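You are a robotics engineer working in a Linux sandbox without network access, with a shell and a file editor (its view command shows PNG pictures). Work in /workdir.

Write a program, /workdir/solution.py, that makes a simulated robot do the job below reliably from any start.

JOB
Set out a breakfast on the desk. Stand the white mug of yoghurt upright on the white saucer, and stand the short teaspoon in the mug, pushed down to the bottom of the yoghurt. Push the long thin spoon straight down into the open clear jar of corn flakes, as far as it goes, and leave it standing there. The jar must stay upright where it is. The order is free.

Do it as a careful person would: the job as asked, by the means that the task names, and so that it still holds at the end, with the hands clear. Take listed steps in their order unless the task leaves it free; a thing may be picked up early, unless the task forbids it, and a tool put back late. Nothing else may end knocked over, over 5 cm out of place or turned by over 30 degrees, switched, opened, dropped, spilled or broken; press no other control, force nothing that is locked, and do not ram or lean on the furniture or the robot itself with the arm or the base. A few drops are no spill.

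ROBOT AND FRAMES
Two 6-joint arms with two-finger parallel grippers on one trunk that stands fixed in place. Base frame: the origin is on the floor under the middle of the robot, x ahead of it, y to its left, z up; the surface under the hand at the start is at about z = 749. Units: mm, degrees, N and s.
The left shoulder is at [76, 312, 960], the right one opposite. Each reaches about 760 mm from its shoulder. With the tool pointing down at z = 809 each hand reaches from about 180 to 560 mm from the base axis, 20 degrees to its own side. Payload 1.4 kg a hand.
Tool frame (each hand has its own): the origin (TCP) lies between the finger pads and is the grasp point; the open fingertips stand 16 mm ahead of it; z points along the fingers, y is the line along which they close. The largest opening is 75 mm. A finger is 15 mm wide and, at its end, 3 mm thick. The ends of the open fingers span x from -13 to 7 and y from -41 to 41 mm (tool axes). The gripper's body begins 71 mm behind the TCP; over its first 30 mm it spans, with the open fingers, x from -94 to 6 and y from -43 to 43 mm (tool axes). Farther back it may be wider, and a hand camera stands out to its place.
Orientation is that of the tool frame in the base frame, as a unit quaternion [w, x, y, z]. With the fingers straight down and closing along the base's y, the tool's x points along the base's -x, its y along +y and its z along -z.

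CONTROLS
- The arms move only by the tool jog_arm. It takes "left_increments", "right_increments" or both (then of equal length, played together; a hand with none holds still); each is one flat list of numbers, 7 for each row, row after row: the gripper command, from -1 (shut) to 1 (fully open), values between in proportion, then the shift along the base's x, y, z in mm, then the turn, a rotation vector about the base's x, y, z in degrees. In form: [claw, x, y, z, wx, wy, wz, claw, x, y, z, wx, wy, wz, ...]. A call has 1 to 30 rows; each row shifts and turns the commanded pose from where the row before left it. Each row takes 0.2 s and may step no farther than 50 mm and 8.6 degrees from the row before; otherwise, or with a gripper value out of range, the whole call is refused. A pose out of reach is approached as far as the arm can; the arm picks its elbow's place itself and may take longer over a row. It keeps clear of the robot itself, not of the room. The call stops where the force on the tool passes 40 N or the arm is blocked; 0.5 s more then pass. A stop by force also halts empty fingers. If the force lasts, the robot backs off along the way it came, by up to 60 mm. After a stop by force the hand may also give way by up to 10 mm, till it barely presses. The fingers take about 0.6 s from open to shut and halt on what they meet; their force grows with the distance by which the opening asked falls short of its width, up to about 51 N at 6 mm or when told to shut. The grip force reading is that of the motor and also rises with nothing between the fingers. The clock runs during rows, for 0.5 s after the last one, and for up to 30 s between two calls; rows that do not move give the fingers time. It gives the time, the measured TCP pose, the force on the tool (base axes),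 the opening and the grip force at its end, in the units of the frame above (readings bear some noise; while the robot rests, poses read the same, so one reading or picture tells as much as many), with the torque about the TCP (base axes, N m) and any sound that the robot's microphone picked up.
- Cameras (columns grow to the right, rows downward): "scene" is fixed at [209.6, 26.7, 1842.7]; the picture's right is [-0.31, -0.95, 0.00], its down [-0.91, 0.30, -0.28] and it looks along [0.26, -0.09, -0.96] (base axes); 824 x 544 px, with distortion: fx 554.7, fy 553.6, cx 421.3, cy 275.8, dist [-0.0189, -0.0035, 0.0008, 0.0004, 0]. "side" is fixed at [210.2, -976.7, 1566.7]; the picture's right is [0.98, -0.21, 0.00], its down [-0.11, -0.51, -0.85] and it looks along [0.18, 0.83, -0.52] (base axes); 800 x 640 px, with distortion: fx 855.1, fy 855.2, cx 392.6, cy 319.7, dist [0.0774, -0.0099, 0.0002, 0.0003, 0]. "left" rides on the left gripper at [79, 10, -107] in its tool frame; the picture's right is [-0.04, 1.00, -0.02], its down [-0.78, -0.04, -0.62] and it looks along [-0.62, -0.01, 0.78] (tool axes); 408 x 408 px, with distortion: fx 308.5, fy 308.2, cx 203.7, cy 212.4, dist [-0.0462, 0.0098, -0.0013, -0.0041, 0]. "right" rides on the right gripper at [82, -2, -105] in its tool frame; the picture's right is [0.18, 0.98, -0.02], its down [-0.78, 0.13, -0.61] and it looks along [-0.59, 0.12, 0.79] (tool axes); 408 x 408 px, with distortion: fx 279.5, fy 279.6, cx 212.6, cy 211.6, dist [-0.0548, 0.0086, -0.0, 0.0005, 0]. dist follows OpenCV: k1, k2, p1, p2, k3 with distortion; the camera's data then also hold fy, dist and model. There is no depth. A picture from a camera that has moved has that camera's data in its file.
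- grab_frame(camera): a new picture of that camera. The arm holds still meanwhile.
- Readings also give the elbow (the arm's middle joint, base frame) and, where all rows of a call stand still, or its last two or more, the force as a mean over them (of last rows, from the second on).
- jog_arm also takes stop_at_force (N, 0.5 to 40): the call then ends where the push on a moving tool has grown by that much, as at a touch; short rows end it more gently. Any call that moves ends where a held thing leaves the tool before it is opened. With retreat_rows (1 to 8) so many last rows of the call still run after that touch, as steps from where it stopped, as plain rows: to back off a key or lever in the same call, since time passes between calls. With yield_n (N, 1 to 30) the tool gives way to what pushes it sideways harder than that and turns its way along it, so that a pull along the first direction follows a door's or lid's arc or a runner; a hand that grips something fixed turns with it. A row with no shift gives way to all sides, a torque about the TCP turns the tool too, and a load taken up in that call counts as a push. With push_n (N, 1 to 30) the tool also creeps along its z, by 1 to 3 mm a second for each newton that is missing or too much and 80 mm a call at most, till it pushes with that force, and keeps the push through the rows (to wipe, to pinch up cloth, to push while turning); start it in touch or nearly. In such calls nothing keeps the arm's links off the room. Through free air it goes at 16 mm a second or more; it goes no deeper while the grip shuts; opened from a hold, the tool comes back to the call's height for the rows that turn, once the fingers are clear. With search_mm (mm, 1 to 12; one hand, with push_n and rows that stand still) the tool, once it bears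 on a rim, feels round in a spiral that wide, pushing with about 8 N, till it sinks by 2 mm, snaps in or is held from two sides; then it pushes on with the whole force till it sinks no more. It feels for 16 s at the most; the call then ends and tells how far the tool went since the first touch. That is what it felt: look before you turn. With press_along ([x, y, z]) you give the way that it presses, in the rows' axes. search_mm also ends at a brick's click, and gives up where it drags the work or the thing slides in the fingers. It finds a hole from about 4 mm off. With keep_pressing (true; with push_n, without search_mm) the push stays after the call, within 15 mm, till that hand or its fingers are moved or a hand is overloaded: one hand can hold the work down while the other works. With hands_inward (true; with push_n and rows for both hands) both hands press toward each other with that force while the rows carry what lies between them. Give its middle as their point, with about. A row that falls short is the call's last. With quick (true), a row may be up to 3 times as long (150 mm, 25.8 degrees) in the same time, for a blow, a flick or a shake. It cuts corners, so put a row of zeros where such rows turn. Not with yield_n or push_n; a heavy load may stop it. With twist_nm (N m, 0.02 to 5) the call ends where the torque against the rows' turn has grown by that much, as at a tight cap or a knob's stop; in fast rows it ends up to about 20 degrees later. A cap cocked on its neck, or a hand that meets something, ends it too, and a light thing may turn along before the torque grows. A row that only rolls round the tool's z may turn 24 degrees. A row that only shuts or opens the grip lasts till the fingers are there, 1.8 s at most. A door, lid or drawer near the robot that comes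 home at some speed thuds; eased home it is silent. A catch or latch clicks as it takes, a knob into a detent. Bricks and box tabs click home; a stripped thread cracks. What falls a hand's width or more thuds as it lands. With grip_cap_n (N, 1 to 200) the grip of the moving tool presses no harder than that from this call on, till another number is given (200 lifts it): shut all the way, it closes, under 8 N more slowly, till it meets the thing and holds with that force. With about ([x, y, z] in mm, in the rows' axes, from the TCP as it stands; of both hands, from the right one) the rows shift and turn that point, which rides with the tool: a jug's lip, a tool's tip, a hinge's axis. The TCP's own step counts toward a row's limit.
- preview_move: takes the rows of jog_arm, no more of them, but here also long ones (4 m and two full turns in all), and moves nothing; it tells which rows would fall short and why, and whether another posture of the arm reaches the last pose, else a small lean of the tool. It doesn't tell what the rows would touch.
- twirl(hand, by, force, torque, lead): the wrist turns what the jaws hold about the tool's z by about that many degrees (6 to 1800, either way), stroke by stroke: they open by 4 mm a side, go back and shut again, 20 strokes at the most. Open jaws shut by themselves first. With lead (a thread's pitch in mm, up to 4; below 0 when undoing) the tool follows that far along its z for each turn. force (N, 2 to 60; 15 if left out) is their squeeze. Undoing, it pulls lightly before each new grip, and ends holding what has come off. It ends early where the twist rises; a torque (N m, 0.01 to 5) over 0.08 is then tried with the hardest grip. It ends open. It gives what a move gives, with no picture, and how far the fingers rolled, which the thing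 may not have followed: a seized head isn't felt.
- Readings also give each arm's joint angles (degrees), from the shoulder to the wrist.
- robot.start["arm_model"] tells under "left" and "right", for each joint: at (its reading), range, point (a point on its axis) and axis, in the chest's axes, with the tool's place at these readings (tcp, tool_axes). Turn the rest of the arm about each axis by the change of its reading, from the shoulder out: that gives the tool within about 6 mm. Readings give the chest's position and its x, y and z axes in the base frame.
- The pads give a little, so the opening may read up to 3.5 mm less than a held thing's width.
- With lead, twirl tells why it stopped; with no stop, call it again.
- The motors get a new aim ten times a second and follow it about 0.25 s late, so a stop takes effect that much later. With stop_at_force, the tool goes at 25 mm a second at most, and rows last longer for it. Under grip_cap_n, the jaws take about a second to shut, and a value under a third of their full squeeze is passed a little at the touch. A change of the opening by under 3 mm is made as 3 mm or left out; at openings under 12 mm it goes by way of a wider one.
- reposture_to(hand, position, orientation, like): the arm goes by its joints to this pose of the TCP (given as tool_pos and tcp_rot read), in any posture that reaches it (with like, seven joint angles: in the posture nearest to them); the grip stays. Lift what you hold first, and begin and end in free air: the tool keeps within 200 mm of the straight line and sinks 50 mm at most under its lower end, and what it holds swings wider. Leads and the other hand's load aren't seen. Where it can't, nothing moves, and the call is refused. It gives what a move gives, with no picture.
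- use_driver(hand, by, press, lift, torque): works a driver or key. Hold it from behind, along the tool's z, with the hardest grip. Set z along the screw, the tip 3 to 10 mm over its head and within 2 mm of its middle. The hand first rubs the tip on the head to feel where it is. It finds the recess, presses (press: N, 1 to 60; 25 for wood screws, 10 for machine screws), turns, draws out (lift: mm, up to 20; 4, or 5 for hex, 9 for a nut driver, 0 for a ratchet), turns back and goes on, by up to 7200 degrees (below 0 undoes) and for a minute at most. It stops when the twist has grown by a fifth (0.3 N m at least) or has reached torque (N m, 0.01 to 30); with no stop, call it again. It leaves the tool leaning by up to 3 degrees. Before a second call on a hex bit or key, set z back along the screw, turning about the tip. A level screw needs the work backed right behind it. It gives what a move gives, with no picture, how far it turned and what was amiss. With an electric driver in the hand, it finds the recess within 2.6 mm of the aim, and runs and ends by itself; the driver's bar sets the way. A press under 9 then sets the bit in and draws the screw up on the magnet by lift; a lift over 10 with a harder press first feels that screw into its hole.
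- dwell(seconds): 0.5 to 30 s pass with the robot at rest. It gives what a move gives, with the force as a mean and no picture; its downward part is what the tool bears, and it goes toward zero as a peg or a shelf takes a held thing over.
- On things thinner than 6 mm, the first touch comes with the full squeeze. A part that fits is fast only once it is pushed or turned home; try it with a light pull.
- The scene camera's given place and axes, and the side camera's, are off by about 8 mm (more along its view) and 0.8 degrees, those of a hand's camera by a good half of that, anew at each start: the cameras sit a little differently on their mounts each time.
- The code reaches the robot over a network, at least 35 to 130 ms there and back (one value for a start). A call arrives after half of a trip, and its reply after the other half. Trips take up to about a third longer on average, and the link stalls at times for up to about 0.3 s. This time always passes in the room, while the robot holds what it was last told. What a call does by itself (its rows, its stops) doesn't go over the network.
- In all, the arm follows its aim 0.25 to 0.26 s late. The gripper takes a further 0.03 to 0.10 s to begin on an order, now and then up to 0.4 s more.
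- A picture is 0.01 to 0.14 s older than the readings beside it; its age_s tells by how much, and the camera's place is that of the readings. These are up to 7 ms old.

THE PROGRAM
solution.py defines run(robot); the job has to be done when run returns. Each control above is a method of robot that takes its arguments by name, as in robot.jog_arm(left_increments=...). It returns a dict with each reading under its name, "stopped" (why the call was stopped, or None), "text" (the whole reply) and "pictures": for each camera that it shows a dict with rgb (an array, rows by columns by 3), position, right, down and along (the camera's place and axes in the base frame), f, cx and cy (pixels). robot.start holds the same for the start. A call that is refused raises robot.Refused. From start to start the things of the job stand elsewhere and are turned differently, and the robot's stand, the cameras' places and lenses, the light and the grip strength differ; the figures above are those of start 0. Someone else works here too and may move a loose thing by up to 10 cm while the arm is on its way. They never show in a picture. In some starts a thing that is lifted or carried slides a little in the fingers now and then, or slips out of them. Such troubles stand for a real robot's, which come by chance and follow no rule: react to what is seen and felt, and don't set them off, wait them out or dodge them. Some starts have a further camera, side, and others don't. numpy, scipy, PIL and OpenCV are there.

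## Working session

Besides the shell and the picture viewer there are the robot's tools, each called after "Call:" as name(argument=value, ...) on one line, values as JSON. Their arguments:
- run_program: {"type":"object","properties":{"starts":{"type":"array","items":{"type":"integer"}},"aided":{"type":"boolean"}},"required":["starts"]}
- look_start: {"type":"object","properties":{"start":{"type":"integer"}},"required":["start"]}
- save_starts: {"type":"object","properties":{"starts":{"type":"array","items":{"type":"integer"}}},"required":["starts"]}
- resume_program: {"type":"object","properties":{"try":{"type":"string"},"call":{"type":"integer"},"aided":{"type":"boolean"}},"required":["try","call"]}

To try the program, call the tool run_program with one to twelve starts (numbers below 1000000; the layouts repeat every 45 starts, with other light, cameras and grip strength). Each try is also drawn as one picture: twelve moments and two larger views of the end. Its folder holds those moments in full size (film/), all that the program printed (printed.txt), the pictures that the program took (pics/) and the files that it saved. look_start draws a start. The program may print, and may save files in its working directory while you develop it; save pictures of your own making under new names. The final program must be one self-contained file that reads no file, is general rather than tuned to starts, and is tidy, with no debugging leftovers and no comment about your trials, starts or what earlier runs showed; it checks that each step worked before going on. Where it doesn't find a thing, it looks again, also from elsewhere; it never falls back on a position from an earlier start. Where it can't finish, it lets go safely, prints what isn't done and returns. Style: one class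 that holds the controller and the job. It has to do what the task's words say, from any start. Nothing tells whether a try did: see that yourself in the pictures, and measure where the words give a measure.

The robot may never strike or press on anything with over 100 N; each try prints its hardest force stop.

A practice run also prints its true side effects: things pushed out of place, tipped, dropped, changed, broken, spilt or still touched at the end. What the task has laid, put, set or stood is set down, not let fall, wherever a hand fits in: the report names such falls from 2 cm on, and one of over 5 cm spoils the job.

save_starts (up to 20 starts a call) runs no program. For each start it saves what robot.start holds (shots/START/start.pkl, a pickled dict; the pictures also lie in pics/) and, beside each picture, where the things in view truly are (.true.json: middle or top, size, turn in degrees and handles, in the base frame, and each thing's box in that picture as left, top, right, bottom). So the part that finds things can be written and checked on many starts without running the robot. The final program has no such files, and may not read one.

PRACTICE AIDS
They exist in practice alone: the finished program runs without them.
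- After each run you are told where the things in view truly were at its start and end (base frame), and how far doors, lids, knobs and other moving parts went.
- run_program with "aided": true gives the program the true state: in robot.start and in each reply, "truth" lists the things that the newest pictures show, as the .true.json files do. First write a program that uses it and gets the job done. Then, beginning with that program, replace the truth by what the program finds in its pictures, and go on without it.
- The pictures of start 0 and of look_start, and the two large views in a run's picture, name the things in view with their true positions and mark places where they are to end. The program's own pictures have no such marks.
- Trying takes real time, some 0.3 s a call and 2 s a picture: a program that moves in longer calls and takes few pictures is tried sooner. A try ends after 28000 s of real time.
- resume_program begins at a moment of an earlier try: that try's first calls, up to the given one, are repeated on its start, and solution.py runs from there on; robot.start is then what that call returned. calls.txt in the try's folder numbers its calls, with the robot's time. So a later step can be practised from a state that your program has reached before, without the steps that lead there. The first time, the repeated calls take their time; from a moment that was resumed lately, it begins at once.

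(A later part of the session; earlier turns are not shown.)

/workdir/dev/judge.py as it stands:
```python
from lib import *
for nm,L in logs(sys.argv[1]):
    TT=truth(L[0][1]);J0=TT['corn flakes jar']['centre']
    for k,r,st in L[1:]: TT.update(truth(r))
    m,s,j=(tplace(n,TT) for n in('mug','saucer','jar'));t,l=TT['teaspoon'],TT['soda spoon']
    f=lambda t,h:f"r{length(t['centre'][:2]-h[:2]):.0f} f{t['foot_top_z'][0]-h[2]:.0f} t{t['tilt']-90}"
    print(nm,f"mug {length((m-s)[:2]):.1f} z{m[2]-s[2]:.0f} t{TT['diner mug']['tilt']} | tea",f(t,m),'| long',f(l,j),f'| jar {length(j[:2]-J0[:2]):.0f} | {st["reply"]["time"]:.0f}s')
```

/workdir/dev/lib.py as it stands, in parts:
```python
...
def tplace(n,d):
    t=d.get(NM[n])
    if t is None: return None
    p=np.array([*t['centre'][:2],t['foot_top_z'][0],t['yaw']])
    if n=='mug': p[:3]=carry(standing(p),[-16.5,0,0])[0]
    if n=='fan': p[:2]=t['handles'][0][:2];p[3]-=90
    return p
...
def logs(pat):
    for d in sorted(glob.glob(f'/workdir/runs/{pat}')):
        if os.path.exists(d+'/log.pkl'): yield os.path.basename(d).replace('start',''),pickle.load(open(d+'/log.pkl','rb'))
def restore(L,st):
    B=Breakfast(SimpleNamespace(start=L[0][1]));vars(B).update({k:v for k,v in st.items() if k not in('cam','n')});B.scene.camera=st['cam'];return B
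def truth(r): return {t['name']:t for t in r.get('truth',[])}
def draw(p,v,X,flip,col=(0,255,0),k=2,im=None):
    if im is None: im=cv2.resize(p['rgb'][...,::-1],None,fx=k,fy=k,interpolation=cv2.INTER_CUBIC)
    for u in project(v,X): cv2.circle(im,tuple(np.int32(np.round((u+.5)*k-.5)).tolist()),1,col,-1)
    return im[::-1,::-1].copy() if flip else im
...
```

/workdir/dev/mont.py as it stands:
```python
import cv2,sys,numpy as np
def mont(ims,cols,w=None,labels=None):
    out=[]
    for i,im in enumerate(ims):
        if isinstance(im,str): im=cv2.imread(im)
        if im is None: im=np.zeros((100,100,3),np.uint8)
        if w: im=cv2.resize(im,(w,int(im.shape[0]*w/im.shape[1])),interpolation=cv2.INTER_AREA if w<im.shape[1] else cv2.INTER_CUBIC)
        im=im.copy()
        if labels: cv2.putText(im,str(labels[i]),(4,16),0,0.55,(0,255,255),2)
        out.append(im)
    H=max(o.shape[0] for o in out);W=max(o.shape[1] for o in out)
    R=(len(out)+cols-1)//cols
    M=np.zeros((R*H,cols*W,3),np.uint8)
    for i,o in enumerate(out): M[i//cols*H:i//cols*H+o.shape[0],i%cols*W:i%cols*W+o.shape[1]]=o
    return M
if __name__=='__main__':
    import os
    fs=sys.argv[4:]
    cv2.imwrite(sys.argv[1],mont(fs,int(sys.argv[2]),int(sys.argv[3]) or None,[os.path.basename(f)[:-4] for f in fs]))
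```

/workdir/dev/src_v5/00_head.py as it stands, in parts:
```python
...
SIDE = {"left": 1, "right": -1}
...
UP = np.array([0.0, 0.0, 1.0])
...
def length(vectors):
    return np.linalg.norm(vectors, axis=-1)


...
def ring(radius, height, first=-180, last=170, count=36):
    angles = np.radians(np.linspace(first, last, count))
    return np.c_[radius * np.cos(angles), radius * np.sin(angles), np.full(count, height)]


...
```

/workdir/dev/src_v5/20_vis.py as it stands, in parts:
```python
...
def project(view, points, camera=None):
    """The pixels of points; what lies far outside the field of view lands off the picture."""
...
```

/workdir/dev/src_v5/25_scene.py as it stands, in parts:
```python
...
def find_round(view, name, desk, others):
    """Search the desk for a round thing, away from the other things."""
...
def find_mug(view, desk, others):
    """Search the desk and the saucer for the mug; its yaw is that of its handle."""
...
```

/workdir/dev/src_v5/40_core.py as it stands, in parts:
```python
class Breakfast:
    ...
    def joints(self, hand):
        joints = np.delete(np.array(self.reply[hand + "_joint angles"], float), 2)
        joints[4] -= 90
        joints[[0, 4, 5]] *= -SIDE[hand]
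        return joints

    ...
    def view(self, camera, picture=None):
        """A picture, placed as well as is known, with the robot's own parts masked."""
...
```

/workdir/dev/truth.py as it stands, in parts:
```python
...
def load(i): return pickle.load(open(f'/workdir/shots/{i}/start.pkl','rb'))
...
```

Call:
run_program(starts=[1999,3010,3037,3089,3108,3042,3113,3058,3134,3033], aided=true)

```text
start 1999: the program ran to its end; ended at 482 s after 275 calls; force stops 0; side effects: none; picture: runs/041_start1999/film.png
truly, at the start (base frame, mm): diner mug middle [757.0, -94.0, 793.0], turned -97.0 degrees; saucer middle [583.0, -123.0, 756.0], turned 45.0 degrees; teaspoon middle [374.0, -150.0, 748.0], turned 95.0 degrees; soda spoon middle [465.0, 163.0, 748.0], turned -113.0 degrees; corn flakes jar middle [615.0, 65.0, 821.0], turned 61.0 degrees; dial middle [469.0, -339.0, 793.0], turned to 0.0 degrees (shut 0.0, open 355.0); kitchen timer middle [469.0, -339.0, 763.0], turned -43.0 degrees; desk fan speed dial middle [672.0, 373.0, 793.0], turned to 0.0 degrees (shut 0.0, open 120.0); desk fan middle [716.0, 318.0, 945.0], turned -141.0 degrees; desk fan vanes middle [690.0, 351.0, 1011.0], turned to 0.0 degrees (shut 0.0, open 180.0); desk drawer middle [488.0, -9.0, 638.0], slid to 0.0 (shut 0.0, open 300.0); permit file drawer middle [414.0, -705.0, 787.0], slid to 0.0 (shut 0.0, open 360.0); corn flakes jar cap middle [758.0, 81.0, 754.0], turned 122.0 degrees
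truly, at the end (base frame, mm): diner mug middle [572.0, -136.0, 802.0], turned -137.0 degrees; saucer middle [583.0, -123.0, 756.0], turned 45.0 degrees; teaspoon middle [560.0, -139.0, 836.0], turned 23.0 degrees; soda spoon middle [590.0, 75.0, 857.0], turned -20.0 degrees; corn flakes jar middle [615.0, 65.0, 821.0], turned 61.0 degrees; dial middle [469.0, -339.0, 793.0], turned to 0.0 degrees (shut 0.0, open 355.0); kitchen timer middle [469.0, -339.0, 763.0], turned -43.0 degrees; desk fan vanes middle [690.0, 351.0, 1011.0], turned to 0.0 degrees (shut 0.0, open 180.0)
truly, parts that move: dial turns from 0 (shut) to 355 (open) degrees: 0 at the start, 0 to 0 on the way, 0 at the end; desk fan speed dial turns from 0 (shut) to 120 (open) degrees: 0 at the start, 0 to 0 on the way, 0 at the end; desk fan vanes turns from 0 (shut) to 180 (open) degrees: 0 at the start, 0 to 0 on the way, 0 at the end; desk drawer slides from 0 (shut) to 300 (open) mm: 0 at the start, 0 to 0 on the way, 0 at the end; permit file drawer slides from 0 (shut) to 360 (open) mm: 0 at the start, 0 to 0 on the way, 0 at the end; first aid cabinet door turns from 0 (shut) to 105 (open) degrees: 0 at the start, 0 to 0 on the way, 0 at the end

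start 3010: the program ran to its end; ended at 451 s after 247 calls; force stops 0; side effects: none; picture: runs/041_start3010/film.png
truly, at the start (base frame, mm): diner mug middle [727.0, -204.0, 800.0], turned 22.0 degrees; saucer middle [579.0, -180.0, 764.0], turned 14.0 degrees; teaspoon middle [403.0, -61.0, 755.0], turned 108.0 degrees; soda spoon middle [389.0, 191.0, 755.0], turned -72.0 degrees; corn flakes jar middle [630.0, 33.0, 828.0], turned 43.0 degrees; dial middle [482.0, -316.0, 801.0], turned to 0.0 degrees (shut 0.0, open 355.0); kitchen timer middle [482.0, -316.0, 770.0], turned -146.0 degrees; desk fan speed dial middle [653.0, 286.0, 800.0], turned to 0.0 degrees (shut 0.0, open 120.0); desk fan vanes middle [677.0, 270.0, 1018.0], turned to 0.0 degrees (shut 0.0, open 180.0); desk fan middle [712.0, 247.0, 952.0], turned -124.0 degrees; desk drawer middle [488.0, -29.0, 645.0], slid to 0.0 (shut 0.0, open 300.0); permit file drawer middle [422.0, -726.0, 795.0], slid to 0.0 (shut 0.0, open 360.0)
truly, at the end (base frame, mm): diner mug middle [564.0, -176.0, 809.0], turned 177.0 degrees; saucer middle [579.0, -180.0, 764.0], turned 14.0 degrees; teaspoon middle [565.0, -153.0, 844.0], turned -51.0 degrees; soda spoon middle [608.0, 40.0, 863.0], turned -21.0 degrees; corn flakes jar middle [630.0, 33.0, 828.0], turned 43.0 degrees; dial middle [482.0, -316.0, 801.0], turned to 0.0 degrees (shut 0.0, open 355.0); kitchen timer middle [482.0, -316.0, 770.0], turned -146.0 degrees; desk fan vanes middle [677.0, 270.0, 1018.0], turned to 0.0 degrees (shut 0.0, open 180.0)
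truly, parts that move: dial turns from 0 (shut) to 355 (open) degrees: 0 at the start, 0 to 0 on the way, 0 at the end; desk fan speed dial turns from 0 (shut) to 120 (open) degrees: 0 at the start, 0 to 0 on the way, 0 at the end; desk fan vanes turns from 0 (shut) to 180 (open) degrees: 0 at the start, 0 to 0 on the way, 0 at the end; desk drawer slides from 0 (shut) to 300 (open) mm: 0 at the start, 0 to 0 on the way, 0 at the end; permit file drawer slides from 0 (shut) to 360 (open) mm: 0 at the start, 0 to 0 on the way, 0 at the end; first aid cabinet door turns from 0 (shut) to 105 (open) degrees: 0 at the start, 0 to 0 on the way, 0 at the end

start 3037: the program ran to its end; ended at 473 s after 272 calls; force stops 0; side effects: none; picture: runs/041_start3037/film.png
truly, at the start (base frame, mm): diner mug middle [695.0, -259.0, 806.0], turned -89.0 degrees; saucer middle [515.0, -314.0, 770.0], turned 74.0 degrees; teaspoon middle [408.0, -218.0, 762.0], turned 102.0 degrees; soda spoon middle [364.0, -37.0, 762.0], turned -7.0 degrees; corn flakes jar middle [555.0, -110.0, 834.0], turned 177.0 degrees; dial middle [352.0, -427.0, 807.0], turned to 0.0 degrees (shut 0.0, open 355.0); kitchen timer middle [352.0, -427.0, 776.0], turned -143.0 degrees; desk fan middle [587.0, 99.0, 959.0], turned -49.0 degrees; desk fan speed dial middle [534.0, 53.0, 806.0], turned to 0.0 degrees (shut 0.0, open 120.0); desk fan vanes middle [556.0, 72.0, 1024.0], turned to 0.0 degrees (shut 0.0, open 180.0); desk drawer middle [429.0, -40.0, 651.0], slid to 0.0 (shut 0.0, open 300.0); corn flakes jar cap middle [697.0, -92.0, 767.0], turned 143.0 degrees; permit file drawer middle [369.0, -738.0, 801.0], slid to 0.0 (shut 0.0, open 360.0)
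truly, at the end (base frame, mm): diner mug middle [514.0, -329.0, 815.0], turned -101.0 degrees; saucer middle [515.0, -314.0, 770.0], turned 74.0 degrees; teaspoon middle [493.0, -300.0, 849.0], turned -34.0 degrees; soda spoon middle [528.0, -111.0, 871.0], turned -10.0 degrees; corn flakes jar middle [555.0, -110.0, 834.0], turned 177.0 degrees; dial middle [352.0, -427.0, 807.0], turned to 0.0 degrees (shut 0.0, open 355.0); kitchen timer middle [352.0, -427.0, 776.0], turned -143.0 degrees; desk fan vanes middle [556.0, 72.0, 1024.0], turned to 0.0 degrees (shut 0.0, open 180.0); desk fan middle [587.0, 99.0, 959.0], turned -49.0 degrees; sales ledger middle [473.0, -756.0, 1012.0], turned 167.0 degrees
truly, parts that move: dial turns from 0 (shut) to 355 (open) degrees: 0 at the start, 0 to 0 on the way, 0 at the end; desk fan speed dial turns from 0 (shut) to 120 (open) degrees: 0 at the start, 0 to 0 on the way, 0 at the end; desk fan vanes turns from 0 (shut) to 180 (open) degrees: 0 at the start, 0 to 0 on the way, 0 at the end; desk drawer slides from 0 (shut) to 300 (open) mm: 0 at the start, 0 to 0 on the way, 0 at the end; permit file drawer slides from 0 (shut) to 360 (open) mm: 0 at the start, 0 to 0 on the way, 0 at the end; first aid cabinet door turns from 0 (shut) to 105 (open) degrees: 0 at the start, 0 to 0 on the way, 0 at the end

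start 3089: the program ran to its end; ended at 599 s after 321 calls; force stops 0; side effects: none; picture: runs/041_start3089/film.png
truly, at the start (base frame, mm): diner mug middle [704.0, -72.0, 806.0], turned -99.0 degrees; saucer middle [533.0, -101.0, 770.0], turned -178.0 degrees; teaspoon middle [369.0, -51.0, 762.0], turned -93.0 degrees; soda spoon middle [357.0, 166.0, 762.0], turned -64.0 degrees; corn flakes jar middle [510.0, 63.0, 834.0], turned -89.0 degrees; dial middle [382.0, -248.0, 807.0], turned to 0.0 degrees (shut 0.0, open 355.0); kitchen timer middle [382.0, -248.0, 776.0], turned -96.0 degrees; desk fan speed dial middle [505.0, 375.0, 806.0], turned to 0.0 degrees (shut 0.0, open 120.0); desk fan middle [570.0, 348.0, 959.0], turned -113.0 degrees; desk fan vanes middle [531.0, 364.0, 1024.0], turned to 0.0 degrees (shut 0.0, open 180.0); desk drawer middle [434.0, -5.0, 651.0], slid to 0.0 (shut 0.0, open 300.0); permit file drawer middle [448.0, -705.0, 801.0], slid to 0.0 (shut 0.0, open 360.0); sales ledger middle [556.0, -700.0, 1012.0], turned 163.0 degrees
truly, at the end (base frame, mm): diner mug middle [526.0, -114.0, 815.0], turned -119.0 degrees; saucer middle [533.0, -101.0, 770.0], turned -178.0 degrees; teaspoon middle [508.0, -110.0, 850.0], turned 21.0 degrees; soda spoon middle [491.0, 82.0, 870.0], turned -41.0 degrees; corn flakes jar middle [510.0, 63.0, 834.0], turned -89.0 degrees; desk fan vanes middle [531.0, 364.0, 1024.0], turned to 0.0 degrees (shut 0.0, open 180.0); dial middle [382.0, -248.0, 807.0], turned to 0.0 degrees (shut 0.0, open 355.0); kitchen timer middle [382.0, -248.0, 776.0], turned -96.0 degrees; desk fan speed dial middle [505.0, 375.0, 806.0], turned to 0.0 degrees (shut 0.0, open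 120.0); desk fan middle [570.0, 348.0, 959.0], turned -113.0 degrees; sales ledger middle [556.0, -700.0, 1012.0], turned 163.0 degrees
truly, parts that move: dial turns from 0 (shut) to 355 (open) degrees: 0 at the start, 0 to 0 on the way, 0 at the end; desk fan speed dial turns from 0 (shut) to 120 (open) degrees: 0 at the start, 0 to 0 on the way, 0 at the end; desk fan vanes turns from 0 (shut) to 180 (open) degrees: 0 at the start, 0 to 0 on the way, 0 at the end; desk drawer slides from 0 (shut) to 300 (open) mm: 0 at the start, 0 to 0 on the way, 0 at the end; permit file drawer slides from 0 (shut) to 360 (open) mm: 0 at the start, 0 to 0 on the way, 0 at the end; first aid cabinet door turns from 0 (shut) to 105 (open) degrees: 0 at the start, 0 to 0 on the way, 0 at the end

start 3108: the program ran to its end; ended at 557 s after 325 calls; force stops 0; side effects: none; picture: runs/041_start3108/film.png
truly, at the start (base frame, mm): diner mug middle [733.0, -125.0, 789.0], turned -93.0 degrees; saucer middle [610.0, -123.0, 753.0], turned -63.0 degrees; teaspoon middle [398.0, -69.0, 744.0], turned -122.0 degrees; soda spoon middle [474.0, 162.0, 744.0], turned -94.0 degrees; corn flakes jar middle [580.0, 88.0, 817.0], turned 93.0 degrees; dial middle [497.0, -248.0, 790.0], turned to 0.0 degrees (shut 0.0, open 355.0); kitchen timer middle [497.0, -248.0, 759.0], turned -28.0 degrees; desk fan speed dial middle [582.0, 266.0, 789.0], turned to 0.0 degrees (shut 0.0, open 120.0); desk fan vanes middle [601.0, 288.0, 1007.0], turned to 0.0 degrees (shut 0.0, open 180.0); desk fan middle [628.0, 319.0, 941.0], turned -41.0 degrees; desk drawer middle [491.0, -22.0, 634.0], slid to 0.0 (shut 0.0, open 300.0); permit file drawer middle [497.0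, -723.0, 784.0], slid to -0.0 (shut 0.0, open 360.0)
truly, at the end (base frame, mm): diner mug middle [601.0, -137.0, 798.0], turned -121.0 degrees; saucer middle [610.0, -123.0, 753.0], turned -63.0 degrees; teaspoon middle [588.0, -107.0, 831.0], turned -42.0 degrees; soda spoon middle [554.0, 96.0, 853.0], turned -19.0 degrees; corn flakes jar middle [580.0, 88.0, 817.0], turned 93.0 degrees; desk fan vanes middle [601.0, 288.0, 1007.0], turned to 0.0 degrees (shut 0.0, open 180.0); dial middle [497.0, -248.0, 790.0], turned to 0.0 degrees (shut 0.0, open 355.0); desk fan middle [628.0, 319.0, 941.0], turned -41.0 degrees; desk fan speed dial middle [582.0, 266.0, 789.0], turned to 0.0 degrees (shut 0.0, open 120.0); kitchen timer middle [497.0, -248.0, 759.0], turned -28.0 degrees
truly, parts that move: dial turns from 0 (shut) to 355 (open) degrees: 0 at the start, 0 to 0 on the way, 0 at the end; desk fan speed dial turns from 0 (shut) to 120 (open) degrees: 0 at the start, 0 to 0 on the way, 0 at the end; desk fan vanes turns from 0 (shut) to 180 (open) degrees: 0 at the start, 0 to 0 on the way, 0 at the end; desk drawer slides from 0 (shut) to 300 (open) mm: 0 at the start, 0 to 0 on the way, 0 at the end; permit file drawer slides from 0 (shut) to 360 (open) mm: -0 at the start, -0 to -0 on the way, -0 at the end; first aid cabinet door turns from 0 (shut) to 105 (open) degrees: 0 at the start, 0 to 0 on the way, 0 at the end

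start 3042: the program ran to its end; ended at 512 s after 281 calls; force stops 0; side effects: none; picture: runs/041_start3042/film.png
truly, at the start (base frame, mm): diner mug middle [725.0, -184.0, 801.0], turned 123.0 degrees; saucer middle [561.0, -234.0, 765.0], turned -8.0 degrees; teaspoon middle [360.0, -188.0, 756.0], turned -67.0 degrees; soda spoon middle [431.0, 106.0, 756.0], turned -59.0 degrees; corn flakes jar middle [600.0, -31.0, 829.0], turned 35.0 degrees; dial middle [464.0, -430.0, 802.0], turned to 0.0 degrees (shut 0.0, open 355.0); kitchen timer middle [464.0, -430.0, 771.0], turned -69.0 degrees; desk fan speed dial middle [655.0, 180.0, 801.0], turned to 0.0 degrees (shut 0.0, open 120.0); desk fan middle [698.0, 236.0, 953.0], turned -37.0 degrees; desk fan vanes middle [673.0, 202.0, 1019.0], turned to 0.0 degrees (shut 0.0, open 180.0); desk drawer middle [494.0, -46.0, 646.0], slid to 0.0 (shut 0.0, open 300.0); permit file drawer middle [411.0, -741.0, 795.0], slid to 0.0 (shut 0.0, open 360.0)
truly, at the end (base frame, mm): diner mug middle [550.0, -227.0, 810.0], turned 149.0 degrees; saucer middle [561.0, -234.0, 765.0], turned -8.0 degrees; teaspoon middle [538.0, -239.0, 843.0], turned 5.0 degrees; soda spoon middle [575.0, -25.0, 864.0], turned -30.0 degrees; corn flakes jar middle [600.0, -31.0, 829.0], turned 35.0 degrees; dial middle [464.0, -430.0, 802.0], turned to 0.0 degrees (shut 0.0, open 355.0); kitchen timer middle [464.0, -430.0, 771.0], turned -69.0 degrees; desk fan vanes middle [673.0, 202.0, 1019.0], turned to 0.0 degrees (shut 0.0, open 180.0)
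truly, parts that move: dial turns from 0 (shut) to 355 (open) degrees: 0 at the start, 0 to 0 on the way, 0 at the end; desk fan speed dial turns from 0 (shut) to 120 (open) degrees: 0 at the start, 0 to 0 on the way, 0 at the end; desk fan vanes turns from 0 (shut) to 180 (open) degrees: 0 at the start, 0 to 0 on the way, 0 at the end; desk drawer slides from 0 (shut) to 300 (open) mm: 0 at the start, 0 to 0 on the way, 0 at the end; permit file drawer slides from 0 (shut) to 360 (open) mm: 0 at the start, 0 to 0 on the way, 0 at the end; first aid cabinet door turns from 0 (shut) to 105 (open) degrees: 0 at the start, 0 to 0 on the way, 0 at the end

start 3113: the program ran to its end; ended at 698 s after 398 calls; force stops 0; side effects: none; picture: runs/041_start3113/film.png
truly, at the start (base frame, mm): diner mug middle [731.0, -56.0, 792.0], turned -138.0 degrees; saucer middle [535.0, -78.0, 756.0], turned 91.0 degrees; teaspoon middle [380.0, -35.0, 748.0], turned 162.0 degrees; soda spoon middle [433.0, 205.0, 748.0], turned 92.0 degrees; corn flakes jar middle [549.0, 123.0, 820.0], turned 107.0 degrees; dial middle [407.0, -281.0, 793.0], turned to 0.0 degrees (shut 0.0, open 355.0); kitchen timer middle [407.0, -281.0, 762.0], turned -106.0 degrees; desk fan speed dial middle [562.0, 355.0, 792.0], turned to 0.0 degrees (shut 0.0, open 120.0); desk fan middle [612.0, 306.0, 945.0], turned -135.0 degrees; desk fan vanes middle [582.0, 335.0, 1010.0], turned to 0.0 degrees (shut 0.0, open 180.0); desk drawer middle [471.0, -13.0, 637.0], slid to 0.0 (shut 0.0, open 300.0); permit file drawer middle [500.0, -713.0, 787.0], slid to 0.0 (shut 0.0, open 360.0)
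truly, at the end (base frame, mm): diner mug middle [527.0, -70.0, 801.0], turned 176.0 degrees; saucer middle [542.0, -73.0, 756.0], turned 80.0 degrees; teaspoon middle [524.0, -53.0, 834.0], turned -36.0 degrees; soda spoon middle [522.0, 130.0, 857.0], turned -17.0 degrees; corn flakes jar middle [549.0, 123.0, 820.0], turned 107.0 degrees; desk fan vanes middle [582.0, 335.0, 1010.0], turned to 0.0 degrees (shut 0.0, open 180.0); dial middle [407.0, -281.0, 793.0], turned to 0.0 degrees (shut 0.0, open 355.0); kitchen timer middle [407.0, -281.0, 762.0], turned -106.0 degrees; desk fan speed dial middle [562.0, 355.0, 792.0], turned to 0.0 degrees (shut 0.0, open 120.0); desk fan middle [612.0, 306.0, 945.0], turned -135.0 degrees
truly, parts that move: dial turns from 0 (shut) to 355 (open) degrees: 0 at the start, 0 to 0 on the way, 0 at the end; desk fan speed dial turns from 0 (shut) to 120 (open) degrees: 0 at the start, 0 to 0 on the way, 0 at the end; desk fan vanes turns from 0 (shut) to 180 (open) degrees: 0 at the start, 0 to 0 on the way, 0 at the end; desk drawer slides from 0 (shut) to 300 (open) mm: 0 at the start, 0 to 0 on the way, 0 at the end; permit file drawer slides from 0 (shut) to 360 (open) mm: 0 at the start, 0 to 0 on the way, 0 at the end; first aid cabinet door turns from 0 (shut) to 105 (open) degrees: 0 at the start, 0 to 0 on the way, 0 at the end

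start 3058: the program ran to its end; ended at 625 s after 334 calls; force stops 0; side effects: none; picture: runs/041_start3058/film.png
truly, at the start (base frame, mm): diner mug middle [697.0, -72.0, 802.0], turned -88.0 degrees; saucer middle [479.0, -183.0, 766.0], turned -49.0 degrees; teaspoon middle [350.0, -46.0, 758.0], turned -19.0 degrees; soda spoon middle [346.0, 210.0, 758.0], turned -102.0 degrees; corn flakes jar middle [459.0, 126.0, 830.0], turned -9.0 degrees; dial middle [324.0, -241.0, 803.0], turned to 0.0 degrees (shut 0.0, open 355.0); kitchen timer middle [324.0, -241.0, 773.0], turned -110.0 degrees; desk fan speed dial middle [503.0, 347.0, 803.0], turned to 0.0 degrees (shut 0.0, open 120.0); desk fan vanes middle [529.0, 334.0, 1021.0], turned to 0.0 degrees (shut 0.0, open 180.0); desk fan middle [565.0, 315.0, 955.0], turned -118.0 degrees; permit file drawer middle [357.0, -628.0, 797.0], slid to 0.0 (shut 0.0, open 360.0); sales ledger middle [457.0, -651.0, 1008.0], turned -7.0 degrees; desk drawer middle [434.0, 68.0, 647.0], slid to 0.0 (shut 0.0, open 300.0); corn flakes jar cap middle [621.0, 113.0, 763.0], turned 159.0 degrees
truly, at the end (base frame, mm): diner mug middle [490.0, -188.0, 811.0], turned -29.0 degrees; saucer middle [479.0, -183.0, 766.0], turned -49.0 degrees; teaspoon middle [457.0, -159.0, 846.0], turned -52.0 degrees; soda spoon middle [433.0, 134.0, 867.0], turned -19.0 degrees; corn flakes jar middle [459.0, 126.0, 830.0], turned -9.0 degrees; desk fan vanes middle [529.0, 334.0, 1021.0], turned to 0.0 degrees (shut 0.0, open 180.0); dial middle [324.0, -241.0, 803.0], turned to 0.0 degrees (shut 0.0, open 355.0); kitchen timer middle [324.0, -241.0, 773.0], turned -110.0 degrees; desk fan speed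 dial middle [503.0, 347.0, 803.0], turned to 0.0 degrees (shut 0.0, open 120.0); desk fan middle [565.0, 315.0, 955.0], turned -118.0 degrees
truly, parts that move: dial turns from 0 (shut) to 355 (open) degrees: 0 at the start, 0 to 0 on the way, 0 at the end; desk fan speed dial turns from 0 (shut) to 120 (open) degrees: 0 at the start, 0 to 0 on the way, 0 at the end; desk fan vanes turns from 0 (shut) to 180 (open) degrees: 0 at the start, 0 to 0 on the way, 0 at the end; permit file drawer slides from 0 (shut) to 360 (open) mm: 0 at the start, 0 to 0 on the way, 0 at the end; desk drawer slides from 0 (shut) to 300 (open) mm: 0 at the start, 0 to 0 on the way, 0 at the end; first aid cabinet door turns from 0 (shut) to 105 (open) degrees: 0 at the start, 0 to 0 on the way, 0 at the end

start 3134: the program ran to its end; ended at 528 s after 291 calls; force stops 0; side effects: none; picture: runs/041_start3134/film.png
truly, at the start (base frame, mm): diner mug middle [704.0, -72.0, 806.0], turned -99.0 degrees; saucer middle [533.0, -101.0, 770.0], turned -178.0 degrees; teaspoon middle [369.0, -51.0, 762.0], turned -93.0 degrees; soda spoon middle [357.0, 166.0, 762.0], turned -64.0 degrees; corn flakes jar middle [510.0, 63.0, 834.0], turned -89.0 degrees; dial middle [382.0, -248.0, 807.0], turned to 0.0 degrees (shut 0.0, open 355.0); kitchen timer middle [382.0, -248.0, 776.0], turned -96.0 degrees; desk fan speed dial middle [505.0, 375.0, 806.0], turned to 0.0 degrees (shut 0.0, open 120.0); desk fan middle [570.0, 348.0, 959.0], turned -113.0 degrees; desk fan vanes middle [531.0, 364.0, 1024.0], turned to 0.0 degrees (shut 0.0, open 180.0); desk drawer middle [434.0, -5.0, 651.0], slid to 0.0 (shut 0.0, open 300.0); permit file drawer middle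 [448.0, -705.0, 801.0], slid to 0.0 (shut 0.0, open 360.0); sales ledger middle [556.0, -700.0, 1012.0], turned 163.0 degrees
truly, at the end (base frame, mm): diner mug middle [519.0, -100.0, 815.0], turned -172.0 degrees; saucer middle [533.0, -101.0, 770.0], turned -178.0 degrees; teaspoon middle [511.0, -109.0, 849.0], turned 23.0 degrees; soda spoon middle [487.0, 76.0, 871.0], turned -29.0 degrees; corn flakes jar middle [510.0, 63.0, 834.0], turned -89.0 degrees; desk fan vanes middle [531.0, 364.0, 1024.0], turned to 0.0 degrees (shut 0.0, open 180.0); dial middle [382.0, -248.0, 807.0], turned to 0.0 degrees (shut 0.0, open 355.0); kitchen timer middle [382.0, -248.0, 776.0], turned -96.0 degrees; desk fan speed dial middle [505.0, 375.0, 806.0], turned to 0.0 degrees (shut 0.0, open 120.0); desk fan middle [570.0, 348.0, 959.0], turned -113.0 degrees; sales ledger middle [556.0, -700.0, 1012.0], turned 163.0 degrees
truly, parts that move: dial turns from 0 (shut) to 355 (open) degrees: 0 at the start, 0 to 0 on the way, 0 at the end; desk fan speed dial turns from 0 (shut) to 120 (open) degrees: 0 at the start, 0 to 0 on the way, 0 at the end; desk fan vanes turns from 0 (shut) to 180 (open) degrees: 0 at the start, 0 to 0 on the way, 0 at the end; desk drawer slides from 0 (shut) to 300 (open) mm: 0 at the start, 0 to 0 on the way, 0 at the end; permit file drawer slides from 0 (shut) to 360 (open) mm: 0 at the start, 0 to 0 on the way, 0 at the end; first aid cabinet door turns from 0 (shut) to 105 (open) degrees: 0 at the start, 0 to 0 on the way, 0 at the end

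start 3033: the program ran to its end; ended at 460 s after 246 calls; force stops 0; side effects: none; picture: runs/041_start3033/film.png
truly, at the start (base frame, mm): diner mug middle [737.0, -239.0, 791.0], turned -16.0 degrees; saucer middle [514.0, -172.0, 755.0], turned -8.0 degrees; teaspoon middle [394.0, -172.0, 747.0], turned -76.0 degrees; soda spoon middle [354.0, 38.0, 747.0], turned -79.0 degrees; corn flakes jar middle [544.0, -28.0, 819.0], turned -19.0 degrees; dial middle [371.0, -371.0, 792.0], turned to 0.0 degrees (shut 0.0, open 355.0); kitchen timer middle [371.0, -371.0, 761.0], turned -47.0 degrees; desk fan speed dial middle [628.0, 213.0, 791.0], turned to 0.0 degrees (shut 0.0, open 120.0); desk fan middle [665.0, 273.0, 944.0], turned -32.0 degrees; desk fan vanes middle [643.0, 238.0, 1009.0], turned to 0.0 degrees (shut 0.0, open 180.0); desk drawer middle [455.0, 4.0, 636.0], slid to 0.0 (shut 0.0, open 300.0); permit file drawer middle [447.0, -696.0, 786.0], slid to 0.0 (shut 0.0, open 360.0); sales ledger middle [578.0, -666.0, 997.0], turned -179.0 degrees
truly, at the end (base frame, mm): diner mug middle [534.0, -171.0, 800.0], turned 7.0 degrees; saucer middle [514.0, -172.0, 755.0], turned -8.0 degrees; teaspoon middle [490.0, -180.0, 835.0], turned 10.0 degrees; soda spoon middle [521.0, -14.0, 855.0], turned -40.0 degrees; corn flakes jar middle [544.0, -28.0, 819.0], turned -19.0 degrees; dial middle [371.0, -371.0, 792.0], turned to 0.0 degrees (shut 0.0, open 355.0); kitchen timer middle [371.0, -371.0, 761.0], turned -47.0 degrees; desk fan vanes middle [643.0, 238.0, 1009.0], turned to 0.0 degrees (shut 0.0, open 180.0); desk fan middle [665.0, 273.0, 944.0], turned -32.0 degrees
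truly, parts that move: dial turns from 0 (shut) to 355 (open) degrees: 0 at the start, 0 to 0 on the way, 0 at the end; desk fan speed dial turns from 0 (shut) to 120 (open) degrees: 0 at the start, 0 to 0 on the way, 0 at the end; desk fan vanes turns from 0 (shut) to 180 (open) degrees: 0 at the start, 0 to 0 on the way, 0 at the end; desk drawer slides from 0 (shut) to 300 (open) mm: 0 at the start, 0 to 0 on the way, 0 at the end; permit file drawer slides from 0 (shut) to 360 (open) mm: 0 at the start, 0 to 0 on the way, 0 at the end; first aid cabinet door turns from 0 (shut) to 105 (open) degrees: 0 at the start, 0 to 0 on the way, 0 at the end
```

```bash
cd /workdir/dev; export OMP_NUM_THREADS=1 OPENBLAS_NUM_THREADS=1; python3 judge.py '041*' | cut -c1-220; python3 brief.py 041 | cut -c1-420
```

```text
041_1999 mug 2.0 z9 t0 | tea r28 f7 t12 | long r27 f4 t8 | jar 0 | 482s
041_3010 mug 3.5 z9 t0 | tea r28 f7 t9 | long r23 f4 t12 | jar 0 | 450s
041_3033 mug 3.8 z9 t0 | tea r28 f7 t6 | long r27 f4 t8 | jar 0 | 459s
041_3037 mug 2.5 z9 t0 | tea r27 f7 t13 | long r27 f4 t7 | jar 0 | 473s
041_3042 mug 3.5 z9 t0 | tea r26 f7 t15 | long r26 f4 t11 | jar 0 | 512s
041_3058 mug 4.6 z9 t0 | tea r28 f7 t11 | long r27 f4 t6 | jar 0 | 624s
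041_3089 mug 1.7 z9 t0 | tea r28 f7 t8 | long r27 f4 t8 | jar 0 | 598s
041_3108 mug 0.5 z9 t0 | tea r27 f7 t16 | long r27 f4 t8 | jar 0 | 557s
041_3113 mug 2.4 z9 t0 | tea r27 f7 t17 | long r28 f4 t5 | jar 0 | 698s
041_3134 mug 4.0 z9 t0 | tea r27 f7 t13 | long r26 f4 t8 | jar 0 | 528s
== 041:1999 
3 lon L~18 z1. 28./18. 
23 lon L~22 z1. 44./18. cl0.78 down=-0.2 shut=10.9 t1 t1 bottom=-0.7 t1 
59 lon L28 z1. -84./18. cl0.87 down=-0.4 shut=10.9 t1 t93 touch=0.2 bottom=-1.4 t95 
114 mug R~-32 z0.4  !114 no hand has room to bring the mug to the saucer 
115 mug R~-32 z0.4  
135 mug R~-16 z0.5  cl0.6 down=1.9 shut=10.9 t1 t1 bottom=0.2 t0 
185 mug R29 z0.9  cl0.56 down=-2.9 shut=4.2 t2 t2 bottom=-3.7 t2 off5.34 
226 tea R28 z1. -51.5/18. cl0.87 down=-2.9 shut=10.9 t1 t96 touch=-3.2 bottom=-4.0 t96 off5.28
== 041:3010 
3 lon L25 z1. -84./18. 
24 lon L28 z1. -84./18. cl0.76 down=0.4 shut=10.9 t1 t97 touch=-10.0 bottom=-11.4 t98 
82 mug R~14 z0.6  
103 mug R~17 z0.6  cl0.54 down=-3.4 shut=10.2 t4 t7 bottom=1.9 t8 
154 mug R29 z0.9  cl0.55 down=0.7 shut=7.0 t2 t2 bottom=-0.6 t2 off6.35 
197 tea R20 z0.9 -60.4/17.4 cl0.74 down=3.2 shut=10.9 t0 t94 touch=-4.0 bottom=-4.9 t95 off6.13
== 041:3033 
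3 lon L~18 z1. -73.9/17. 
24 lon R15 z1. -65./16. 
44 lon L~22 z1. -73.9/17. cl0.01 !49 the long spoon is no longer where it was 
51 lon L25 z0.9 -90./20.2 cl0.96 down=-1.5 shut=10.8 t1 t94 touch=-0.5 bottom=-0.8 t95 
108 mug R~11 z0.6  cl0.5 down=0.1 shut=9.3 t1 t1 bottom=-7.2 t2 
152 mug R29 z0.9  cl0.59 down=-4.2 shut=8.7 t4 t4 bottom=-10.6 t4 off1.3 
199 tea R28 z1. -51.5/18. cl0.81 down=0.1 shut=10.8 t0 t95 touch=-0.9 bottom=-2.1 t95 off1.71
== 041:3037 
3 lon L~18 z1. -41.9/17. 
23 lon L~22 z1. -25.9/17. cl0.77 down=3.1 shut=10.8 t1 t1 bottom=2.9 t1 
59 lon L28 z1. -84./18. cl0.91 down=2.2 shut=10.8 t1 t94 touch=5.4 bottom=4.7 t94 
119 mug R23 z0.8  
140 mug R26 z0.8  cl0.47 down=1.7 shut=3.8 t1 t1 bottom=-1.0 t1 off1.15 
184 tea R~21 z1. 31.5/16. cl0.85 down=2.4 shut=21.6 t1 t1 bottom=1.6 t1 off1.11 
221 tea R28 z1. -51.5/18. cl0.84 down=2.8 shut=10.8 t1 t96 touch=3.0 bottom=1.9 t97 off0.48
== 041:3042 
3 lon L~18 z1. -73.9/17. 
23 lon L~22 z1. -73.9/17. cl0.81 down=5.0 shut=10.6 t0 t0 bottom=3.0 t1 
60 lon L28 z1. -84./18. cl0.9 down=2.8 shut=10.8 t1 t94 touch=7.8 bottom=6.2 t95 
116 mug R~14 z0.6  
136 mug R~12 z0.5  
158 mug R~15 z0.5  cl0.54 down=0.6 shut=9.6 t0 !189 held thing left the tool 
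194 mug R26 z0.8  cl0.48 down=1.7 shut=6.4 t1 bottom=-0.3 t0 off5.82 
235 tea R28 z1. -51.5/18. cl0.91 down=0.5 shut=10.8 t1 t96 touch=2.6 bottom=0.0 t96 off5.7
== 041:3058 
3 lon L~15 z0.9 44.6/19.9 
28 lon L~16 z0.9 44.6/19.9 cl0.76 down=1.6 shut=11.0 t1 t1 bottom=1.4 t1 
63 lon L24 z0.8 -92.5/20.6 cl0.94 down=0.1 shut=11.0 t2 t95 touch=-0.1 bottom=-0.6 t95 
119 mug R~12 z0.5  
140 mug R~15 z0.5  cl0.52 down=0.5 shut=10.8 t0 t1 bottom=-1.0 t1 
183 mug R30 z1.  cl0.65 down=0.3 shut=4.8 t1 t1 bottom=-1.4 t1 off6.24 
225 tea R19 z1. -51.5/18. cl0.74 down=0.8 shut=11.0 !242 held thing left the tool off6.4 
247 tea L~21 z1. -9.4/17. cl0.78 down=3.1 shut=10.8 t1 t1 bottom=2.3 t1 off6.27 
285 tea L28 z1. -51.5/18. cl0.95 down=2.2 shut=11.0 t1 t95 touch=4.0 bottom=2.2 t95 off6.01
== 041:3089 
3 lon L24 z0.9 -87.3/19.5 
24 lon L26 z0.9 -87.3/19.5 cl0.86 down=2.6 shut=10.9 t1 !41 held thing left the tool 
46 lon L25 z0.9 -87.3/19.5 cl0.9 down=2.6 shut=10.9 !61 held thing left the tool 
66 lon L20 z0.9 -87.3/19.5 cl0.92 down=2.7 shut=10.9 !81 held thing left the tool 
86 mug R~12 z0.5  
106 mug R~4 z0.5  cl0.46 down=-2.3 shut=11.2 t2 t6 bottom=2.1 t6 
150 mug R29 z0.9  cl0.47 down=-1.6 shut=8.2 t0 t0 bottom=-1.1 t0 off1.64 
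192 tea R17 z1. -51.5/18. cl0.72 down=1.1 shut=10.9 !209 held thing left the tool off1.72 
215 tea R14 z1. -51.5/18. cl0.79 down=1.2 shut=10.9 t1 t93 touch=-0.0 bottom=-1.4 t93 off1.47 
264 lon L26 z0.9 -87.3/19.5 cl0.93 down=1.7 shut=10.9 t3 t95 touch=-0.1 bottom=-0.9 t95 off2.8
== 041:3108 
3 lon R~6 z0.8 -9.3/16.7 
24 lon R~9 z0.8 -9.3/16.7 cl0.75 down=4.6 shut=10.7 t1 t1 bottom=5.3 t1 
64 lon L25 z1. -84./18. 
85 lon L28 z1. -84./18. cl0.1 !90 the long spoon is no longer where it was 
92 lon L26 z1. -84./18. cl0.96 down=3.1 shut=10.7 t1 t94 touch=4.1 bottom=2.9 t94 
151 mug R~15 z0.5  cl0.35 down=-0.8 shut=11.5 t8 t9 bottom=6.1 t9 
198 mug R~17 z0.6  cl0.4 down=-1.0 shut=10.4 t1 t0 bottom=-1.3 t1 
234 mug R26 z0.8  cl0.46 down=-2.9 shut=8.9 t0 t0 bottom=-5.9 t1 off2.67 
276 tea L20 z1. -51.5/18. cl0.88 down=1.3 shut=10.7 t1 t95 touch=2.8 bottom=0.2 t96 off1.1
== 041:3113 
3 lon L17 z0.9 -90./20.2 
26 lon L19 z0.9 -90./20.2 cl0.93 down=1.0 shut=10.9 t1 t93 touch=-0.2 bottom=-0.5 t93 
84 mug R~-0 z0.5  
104 mug R~-7 z0.3  
124 mug R~-37 z0.3  !124 no hand has room to bring the mug to the saucer 
125 mug R~-37 z0.3  cl0.35 down=0.2 shut=10.7 t2 t2 bottom=5.3 t1 
187 mug R29 z0.9  cl0.57 down=-0.6 shut=6.6 t2 t2 bottom=-0.6 t3 off9.39 
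231 tea L~21 z1. 31.5/16. cl0.74 down=4.9 shut=21.7 t1 t1 bottom=3.1 t0 off15.58 
265 mug R29 z0.9  cl0.59 down=-1.1 shut=3.5 t1 !288 the saucer is no longer where it was t1 bottom=2.2 t1 off11.46 
307 mug R28 z0.9  cl0.53 down=-5.2 shut=3.8 t0 t1 bottom=-6.0 t1 off7.46 
351 tea L28 z1. -51.5/18. cl0.88 down=3.6 shut=10.9 t1 t94 touch=6.5 bottom=5.1 t96 off11.13
== 041:3134 
3 lon L25 z1. -84./18. 
27 lon L26 z0.9 -87.3/19.5 cl0.1 !31 the long spoon is no longer where it was 
33 lon L25 z0.9 -87.3/19.5 cl0.93 down=1.1 shut=10.9 t1 t94 touch=1.3 bottom=-0.6 t94 
89 mug R~12 z0.5  
109 mug R~6 z0.5  cl0.5 down=1.0 shut=10.9 t1 t1 bottom=-2.2 t2 
158 mug R29 z0.9  cl0.61 down=-0.4 shut=7.3 t2 t2 bottom=-1.3 t2 off5.32 
206 tea L~21 z1. -41.4/17. cl0.85 down=1.3 shut=10.6 t0 t0 bottom=1.2 t0 off5.32 
244 tea R28 z1. -51.5/18. cl0.84 down=2.7 shut=10.9 t1 t94 touch=0.7 bottom=-0.5 t95 off5.36
```

```bash
cd /workdir/dev; export OMP_NUM_THREADS=1 OPENBLAS_NUM_THREADS=1; cat lg.sh; sh lg.sh 041 3089 36 42 | cut -c1-170; sh lg.sh 041 3089 57 62 | cut -c1-170;  sh lg.sh 041 3089 77 82 | cut -c1-170; cat > g16.py <<'EOF'
from lib import *
L=pickle.load(open('/workdir/runs/041_start3113/log.pkl','rb'));ims=[]
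for k,(c,r,st) in enumerate(L):
    if c!='scene' or st['n']<225: continue
    B=restore(L,st)
    if B.held or any(B.joints(h)[1]>-20 for h in SIDE): continue
    v=B.view('scene',r['pictures']['scene']);T=truth(r)
    s=find_round(v,'saucer',B.desk,{}).place;m=find_mug(v,B.desk,{'saucer':s})
    print(st['n'],'true',(tplace('mug',T)-tplace('saucer',T))[:3],'seen',(m-s)[:2],'saucer err',(s-tplace('saucer',T))[:2],T['diner mug']['size'],T['saucer']['size'],v.camera[:3,3])
    u=project(v,s[:3]+40*UP).astype(int)*4
    for X in (np.zeros((1,3)),np.vstack([s[:3]+ring(68,20),m[:3]+ring(39,93)])):
        ims.append(draw(r['pictures']['scene'],v,X,False,k=4)[u[1]-200:u[1]+200,u[0]-200:u[0]+200])
cv2.imwrite('m1.png',mont(ims[::2]+ims[1::2],len(ims)//2,320))
EOF
python3 g16.py
```

```text
awk -F'[][ ]' -v a=$3 -v b=$4 '$2>=a && $2<=b' /workdir/runs/$(printf %03d $1)_start$2/log.txt | grep -v "survey\|^Taking" | sed 's/  */ /g; s/\[ /[/g' | cut -c1-${5:-150}
231 true [4.5 2.2 9. ] seen [8.8 3.4] saucer err [1.2 3.7] [111.0, 78.0, 94.0] [144.0, 144.0, 21.0] [ 701.2  -91.9 1777.7]
265 true [4.5 2.2 9. ] seen [15.5  1.8] saucer err [1.3 3.7] [111.0, 78.0, 94.0] [144.0, 144.0, 21.0] [ 701.2  -91.9 1777.7]
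307 true [ 9.8 -3.8  9. ] seen [11.5 -0.6] saucer err [1.4 3.6] [111.0, 78.0, 94.0] [144.0, 144.0, 21.0] [ 701.2  -91.9 1777.7]
351 true [1.5 1.8 9. ] seen [6.9 2.7] saucer err [2.1 3.8] [111.0, 78.0, 94.0] [144.0, 144.0, 21.0] [ 701.2  -91.9 1777.7]
398 true [1.5 1.8 9. ] seen [11.2  0.3] saucer err [2.1 3.9] [111.0, 78.0, 94.0] [144.0, 144.0, 21.0] [ 701.2  -91.9 1777.7]awk: fatal: cannot open file `/workdir/runs/033_start3089/log.txt' for reading: No such file or directory
awk: fatal: cannot open file `/workdir/runs/033_start3089/log.txt' for reading: No such file or directory
awk: fatal: cannot open file `/workdir/runs/033_start3089/log.txt' for reading: No such file or directory
```

View /workdir/dev/m1.png

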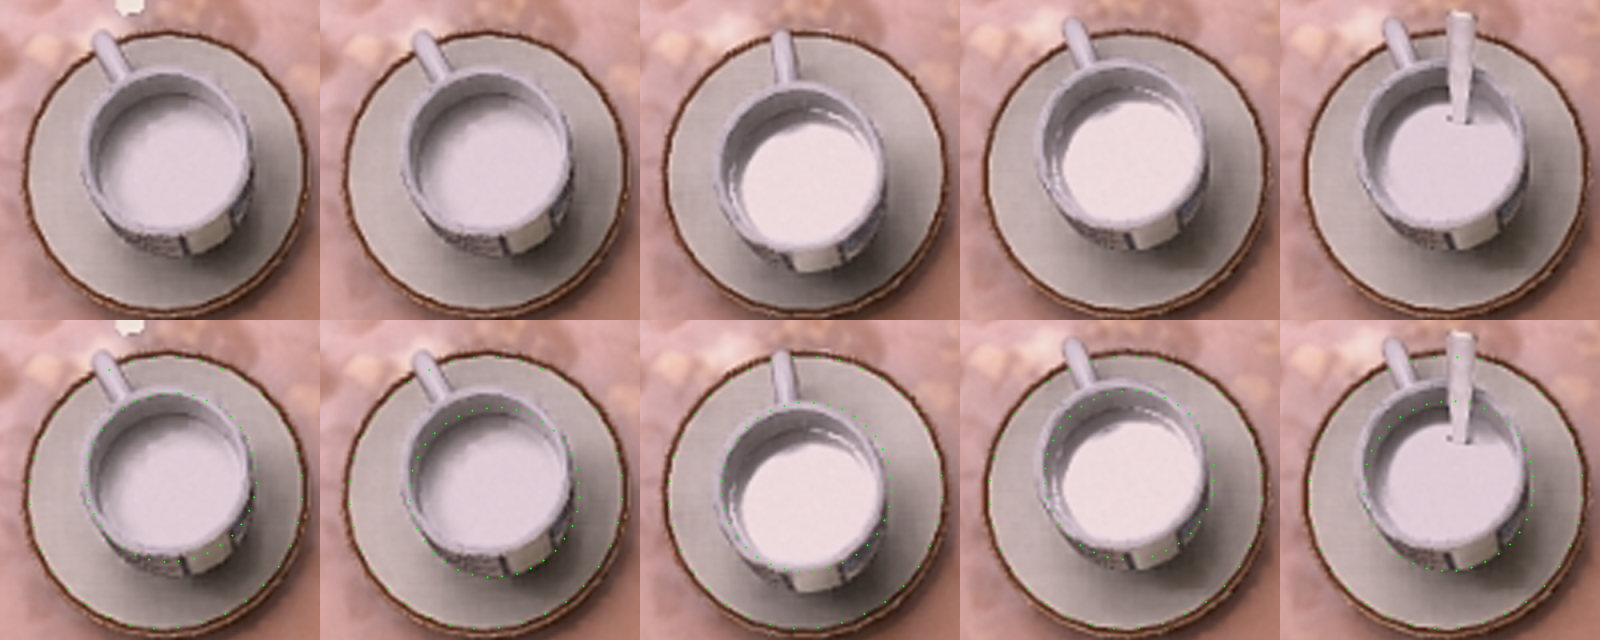

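```bash
cd /workdir/dev; export OMP_NUM_THREADS=1 OPENBLAS_NUM_THREADS=1; sh lg.sh 41 3089 36 42; sh lg.sh 41 3089 57 62;  sh lg.sh 41 3089 77 82; cat > g17.py <<'EOF'
from lib import *
O=[]
for nm,L in logs('0[234]*'):
    if not L[0][1].get('truth'): continue
    for c,r,st in L:
        if c!='scene' or st['held']: continue
        T=truth(r)
        if 'diner mug' not in T or 'saucer' not in T: continue
        d=tplace('mug',T)-tplace('saucer',T)
        if length(d[:2])>30: continue
        B=restore(L,st)
        if any(B.joints(h)[1]>-20 for h in SIDE): continue
        v=B.view('scene',r['pictures']['scene']);s=find_round(v,'saucer',B.desk,{}).place
        u=project(v,s[:3]).astype(int);a=np.maximum(u-90,0)
        v.channels=v.channels[a[1]:u[1]+90,a[0]:u[0]+90].copy();v.hidden=v.hidden[a[1]:u[1]+90,a[0]:u[0]+90].copy();v.centre=v.centre-a
        O.append((nm,st['n'],v,s,d,tplace('mug',T)[3],T['diner mug']['size']))
pickle.dump(O,open('g17.pkl','wb'));print(len(O),len({o[0] for o in O}),{tuple(o[-1]) for o in O})
EOF
time python3 g17.py
```

```text
[37 99s] step [-3.7 -0.8 -3.9] [-0.2 0.7 -0.1] z 36.5 [-1.1, 1.3, -3.0] 10.9
[38 101s] step [0.2 0.4 0.8] [0.2 0. -0.1] z 55.4 [-0.4, 0.4, -2.4] 10.9
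[39 102s] step [-0.4 -0.6 -0.2] [0.2 0.1 -0.2] z 59.3 [0.1, 0.9, -4.0] 10.9
[40 102s] truth left [357.0, 166.0, 797.0] -64.0 1 [793.0, 802.0] model [358.1 161. 796.8] [43.1 -90.2 -0.4]
[41 104s] TROUBLE stopped in row 6 (left hand): the held thing left the tool; the commanded pose is now the measured one
[42 106s] step [-3.5 -0.3 -4.2] [-0. 0.8 0. ] z 98.1 [-0.6, -0.3, -2.8] 0.0
[57 139s] down 2.6
[58 141s] shut 10.9 52.7
[60 144s] step [-3.9 -0.8 -3.6] [-0. 0.7 -0.1] z 37.0 [3.4, 1.0, -3.7] 10.9
[61 146s] TROUBLE stopped in row 4 (left hand): the held thing left the tool; the commanded pose is now the measured one
[62 147s] step [-2.5 -0.4 -4. ] [-0.1 0.6 -0.1] z 69.1 [-0.2, 1.0, -2.9] 0.0
[77 181s] down 2.72
[78 183s] shut 10.9 52.7
[80 186s] step [-2.5 -0.4 -3.2] [0.1 0.4 -0.3] z 37.5 [0.1, 0.4, -2.2] 10.9
[81 188s] TROUBLE stopped in row 5 (left hand): the held thing left the tool; the commanded pose is now the measured one
[82 189s] step [-1.5 0.2 -3.8] [-0.1 0.6 0.1] z 68.6 [-0.1, -0.4, -2.8] 0.0
120 37 {(111.0, 78.0, 94.0)}
real	0m51.276s
user	0m49.087s
sys	0m1.719s
```

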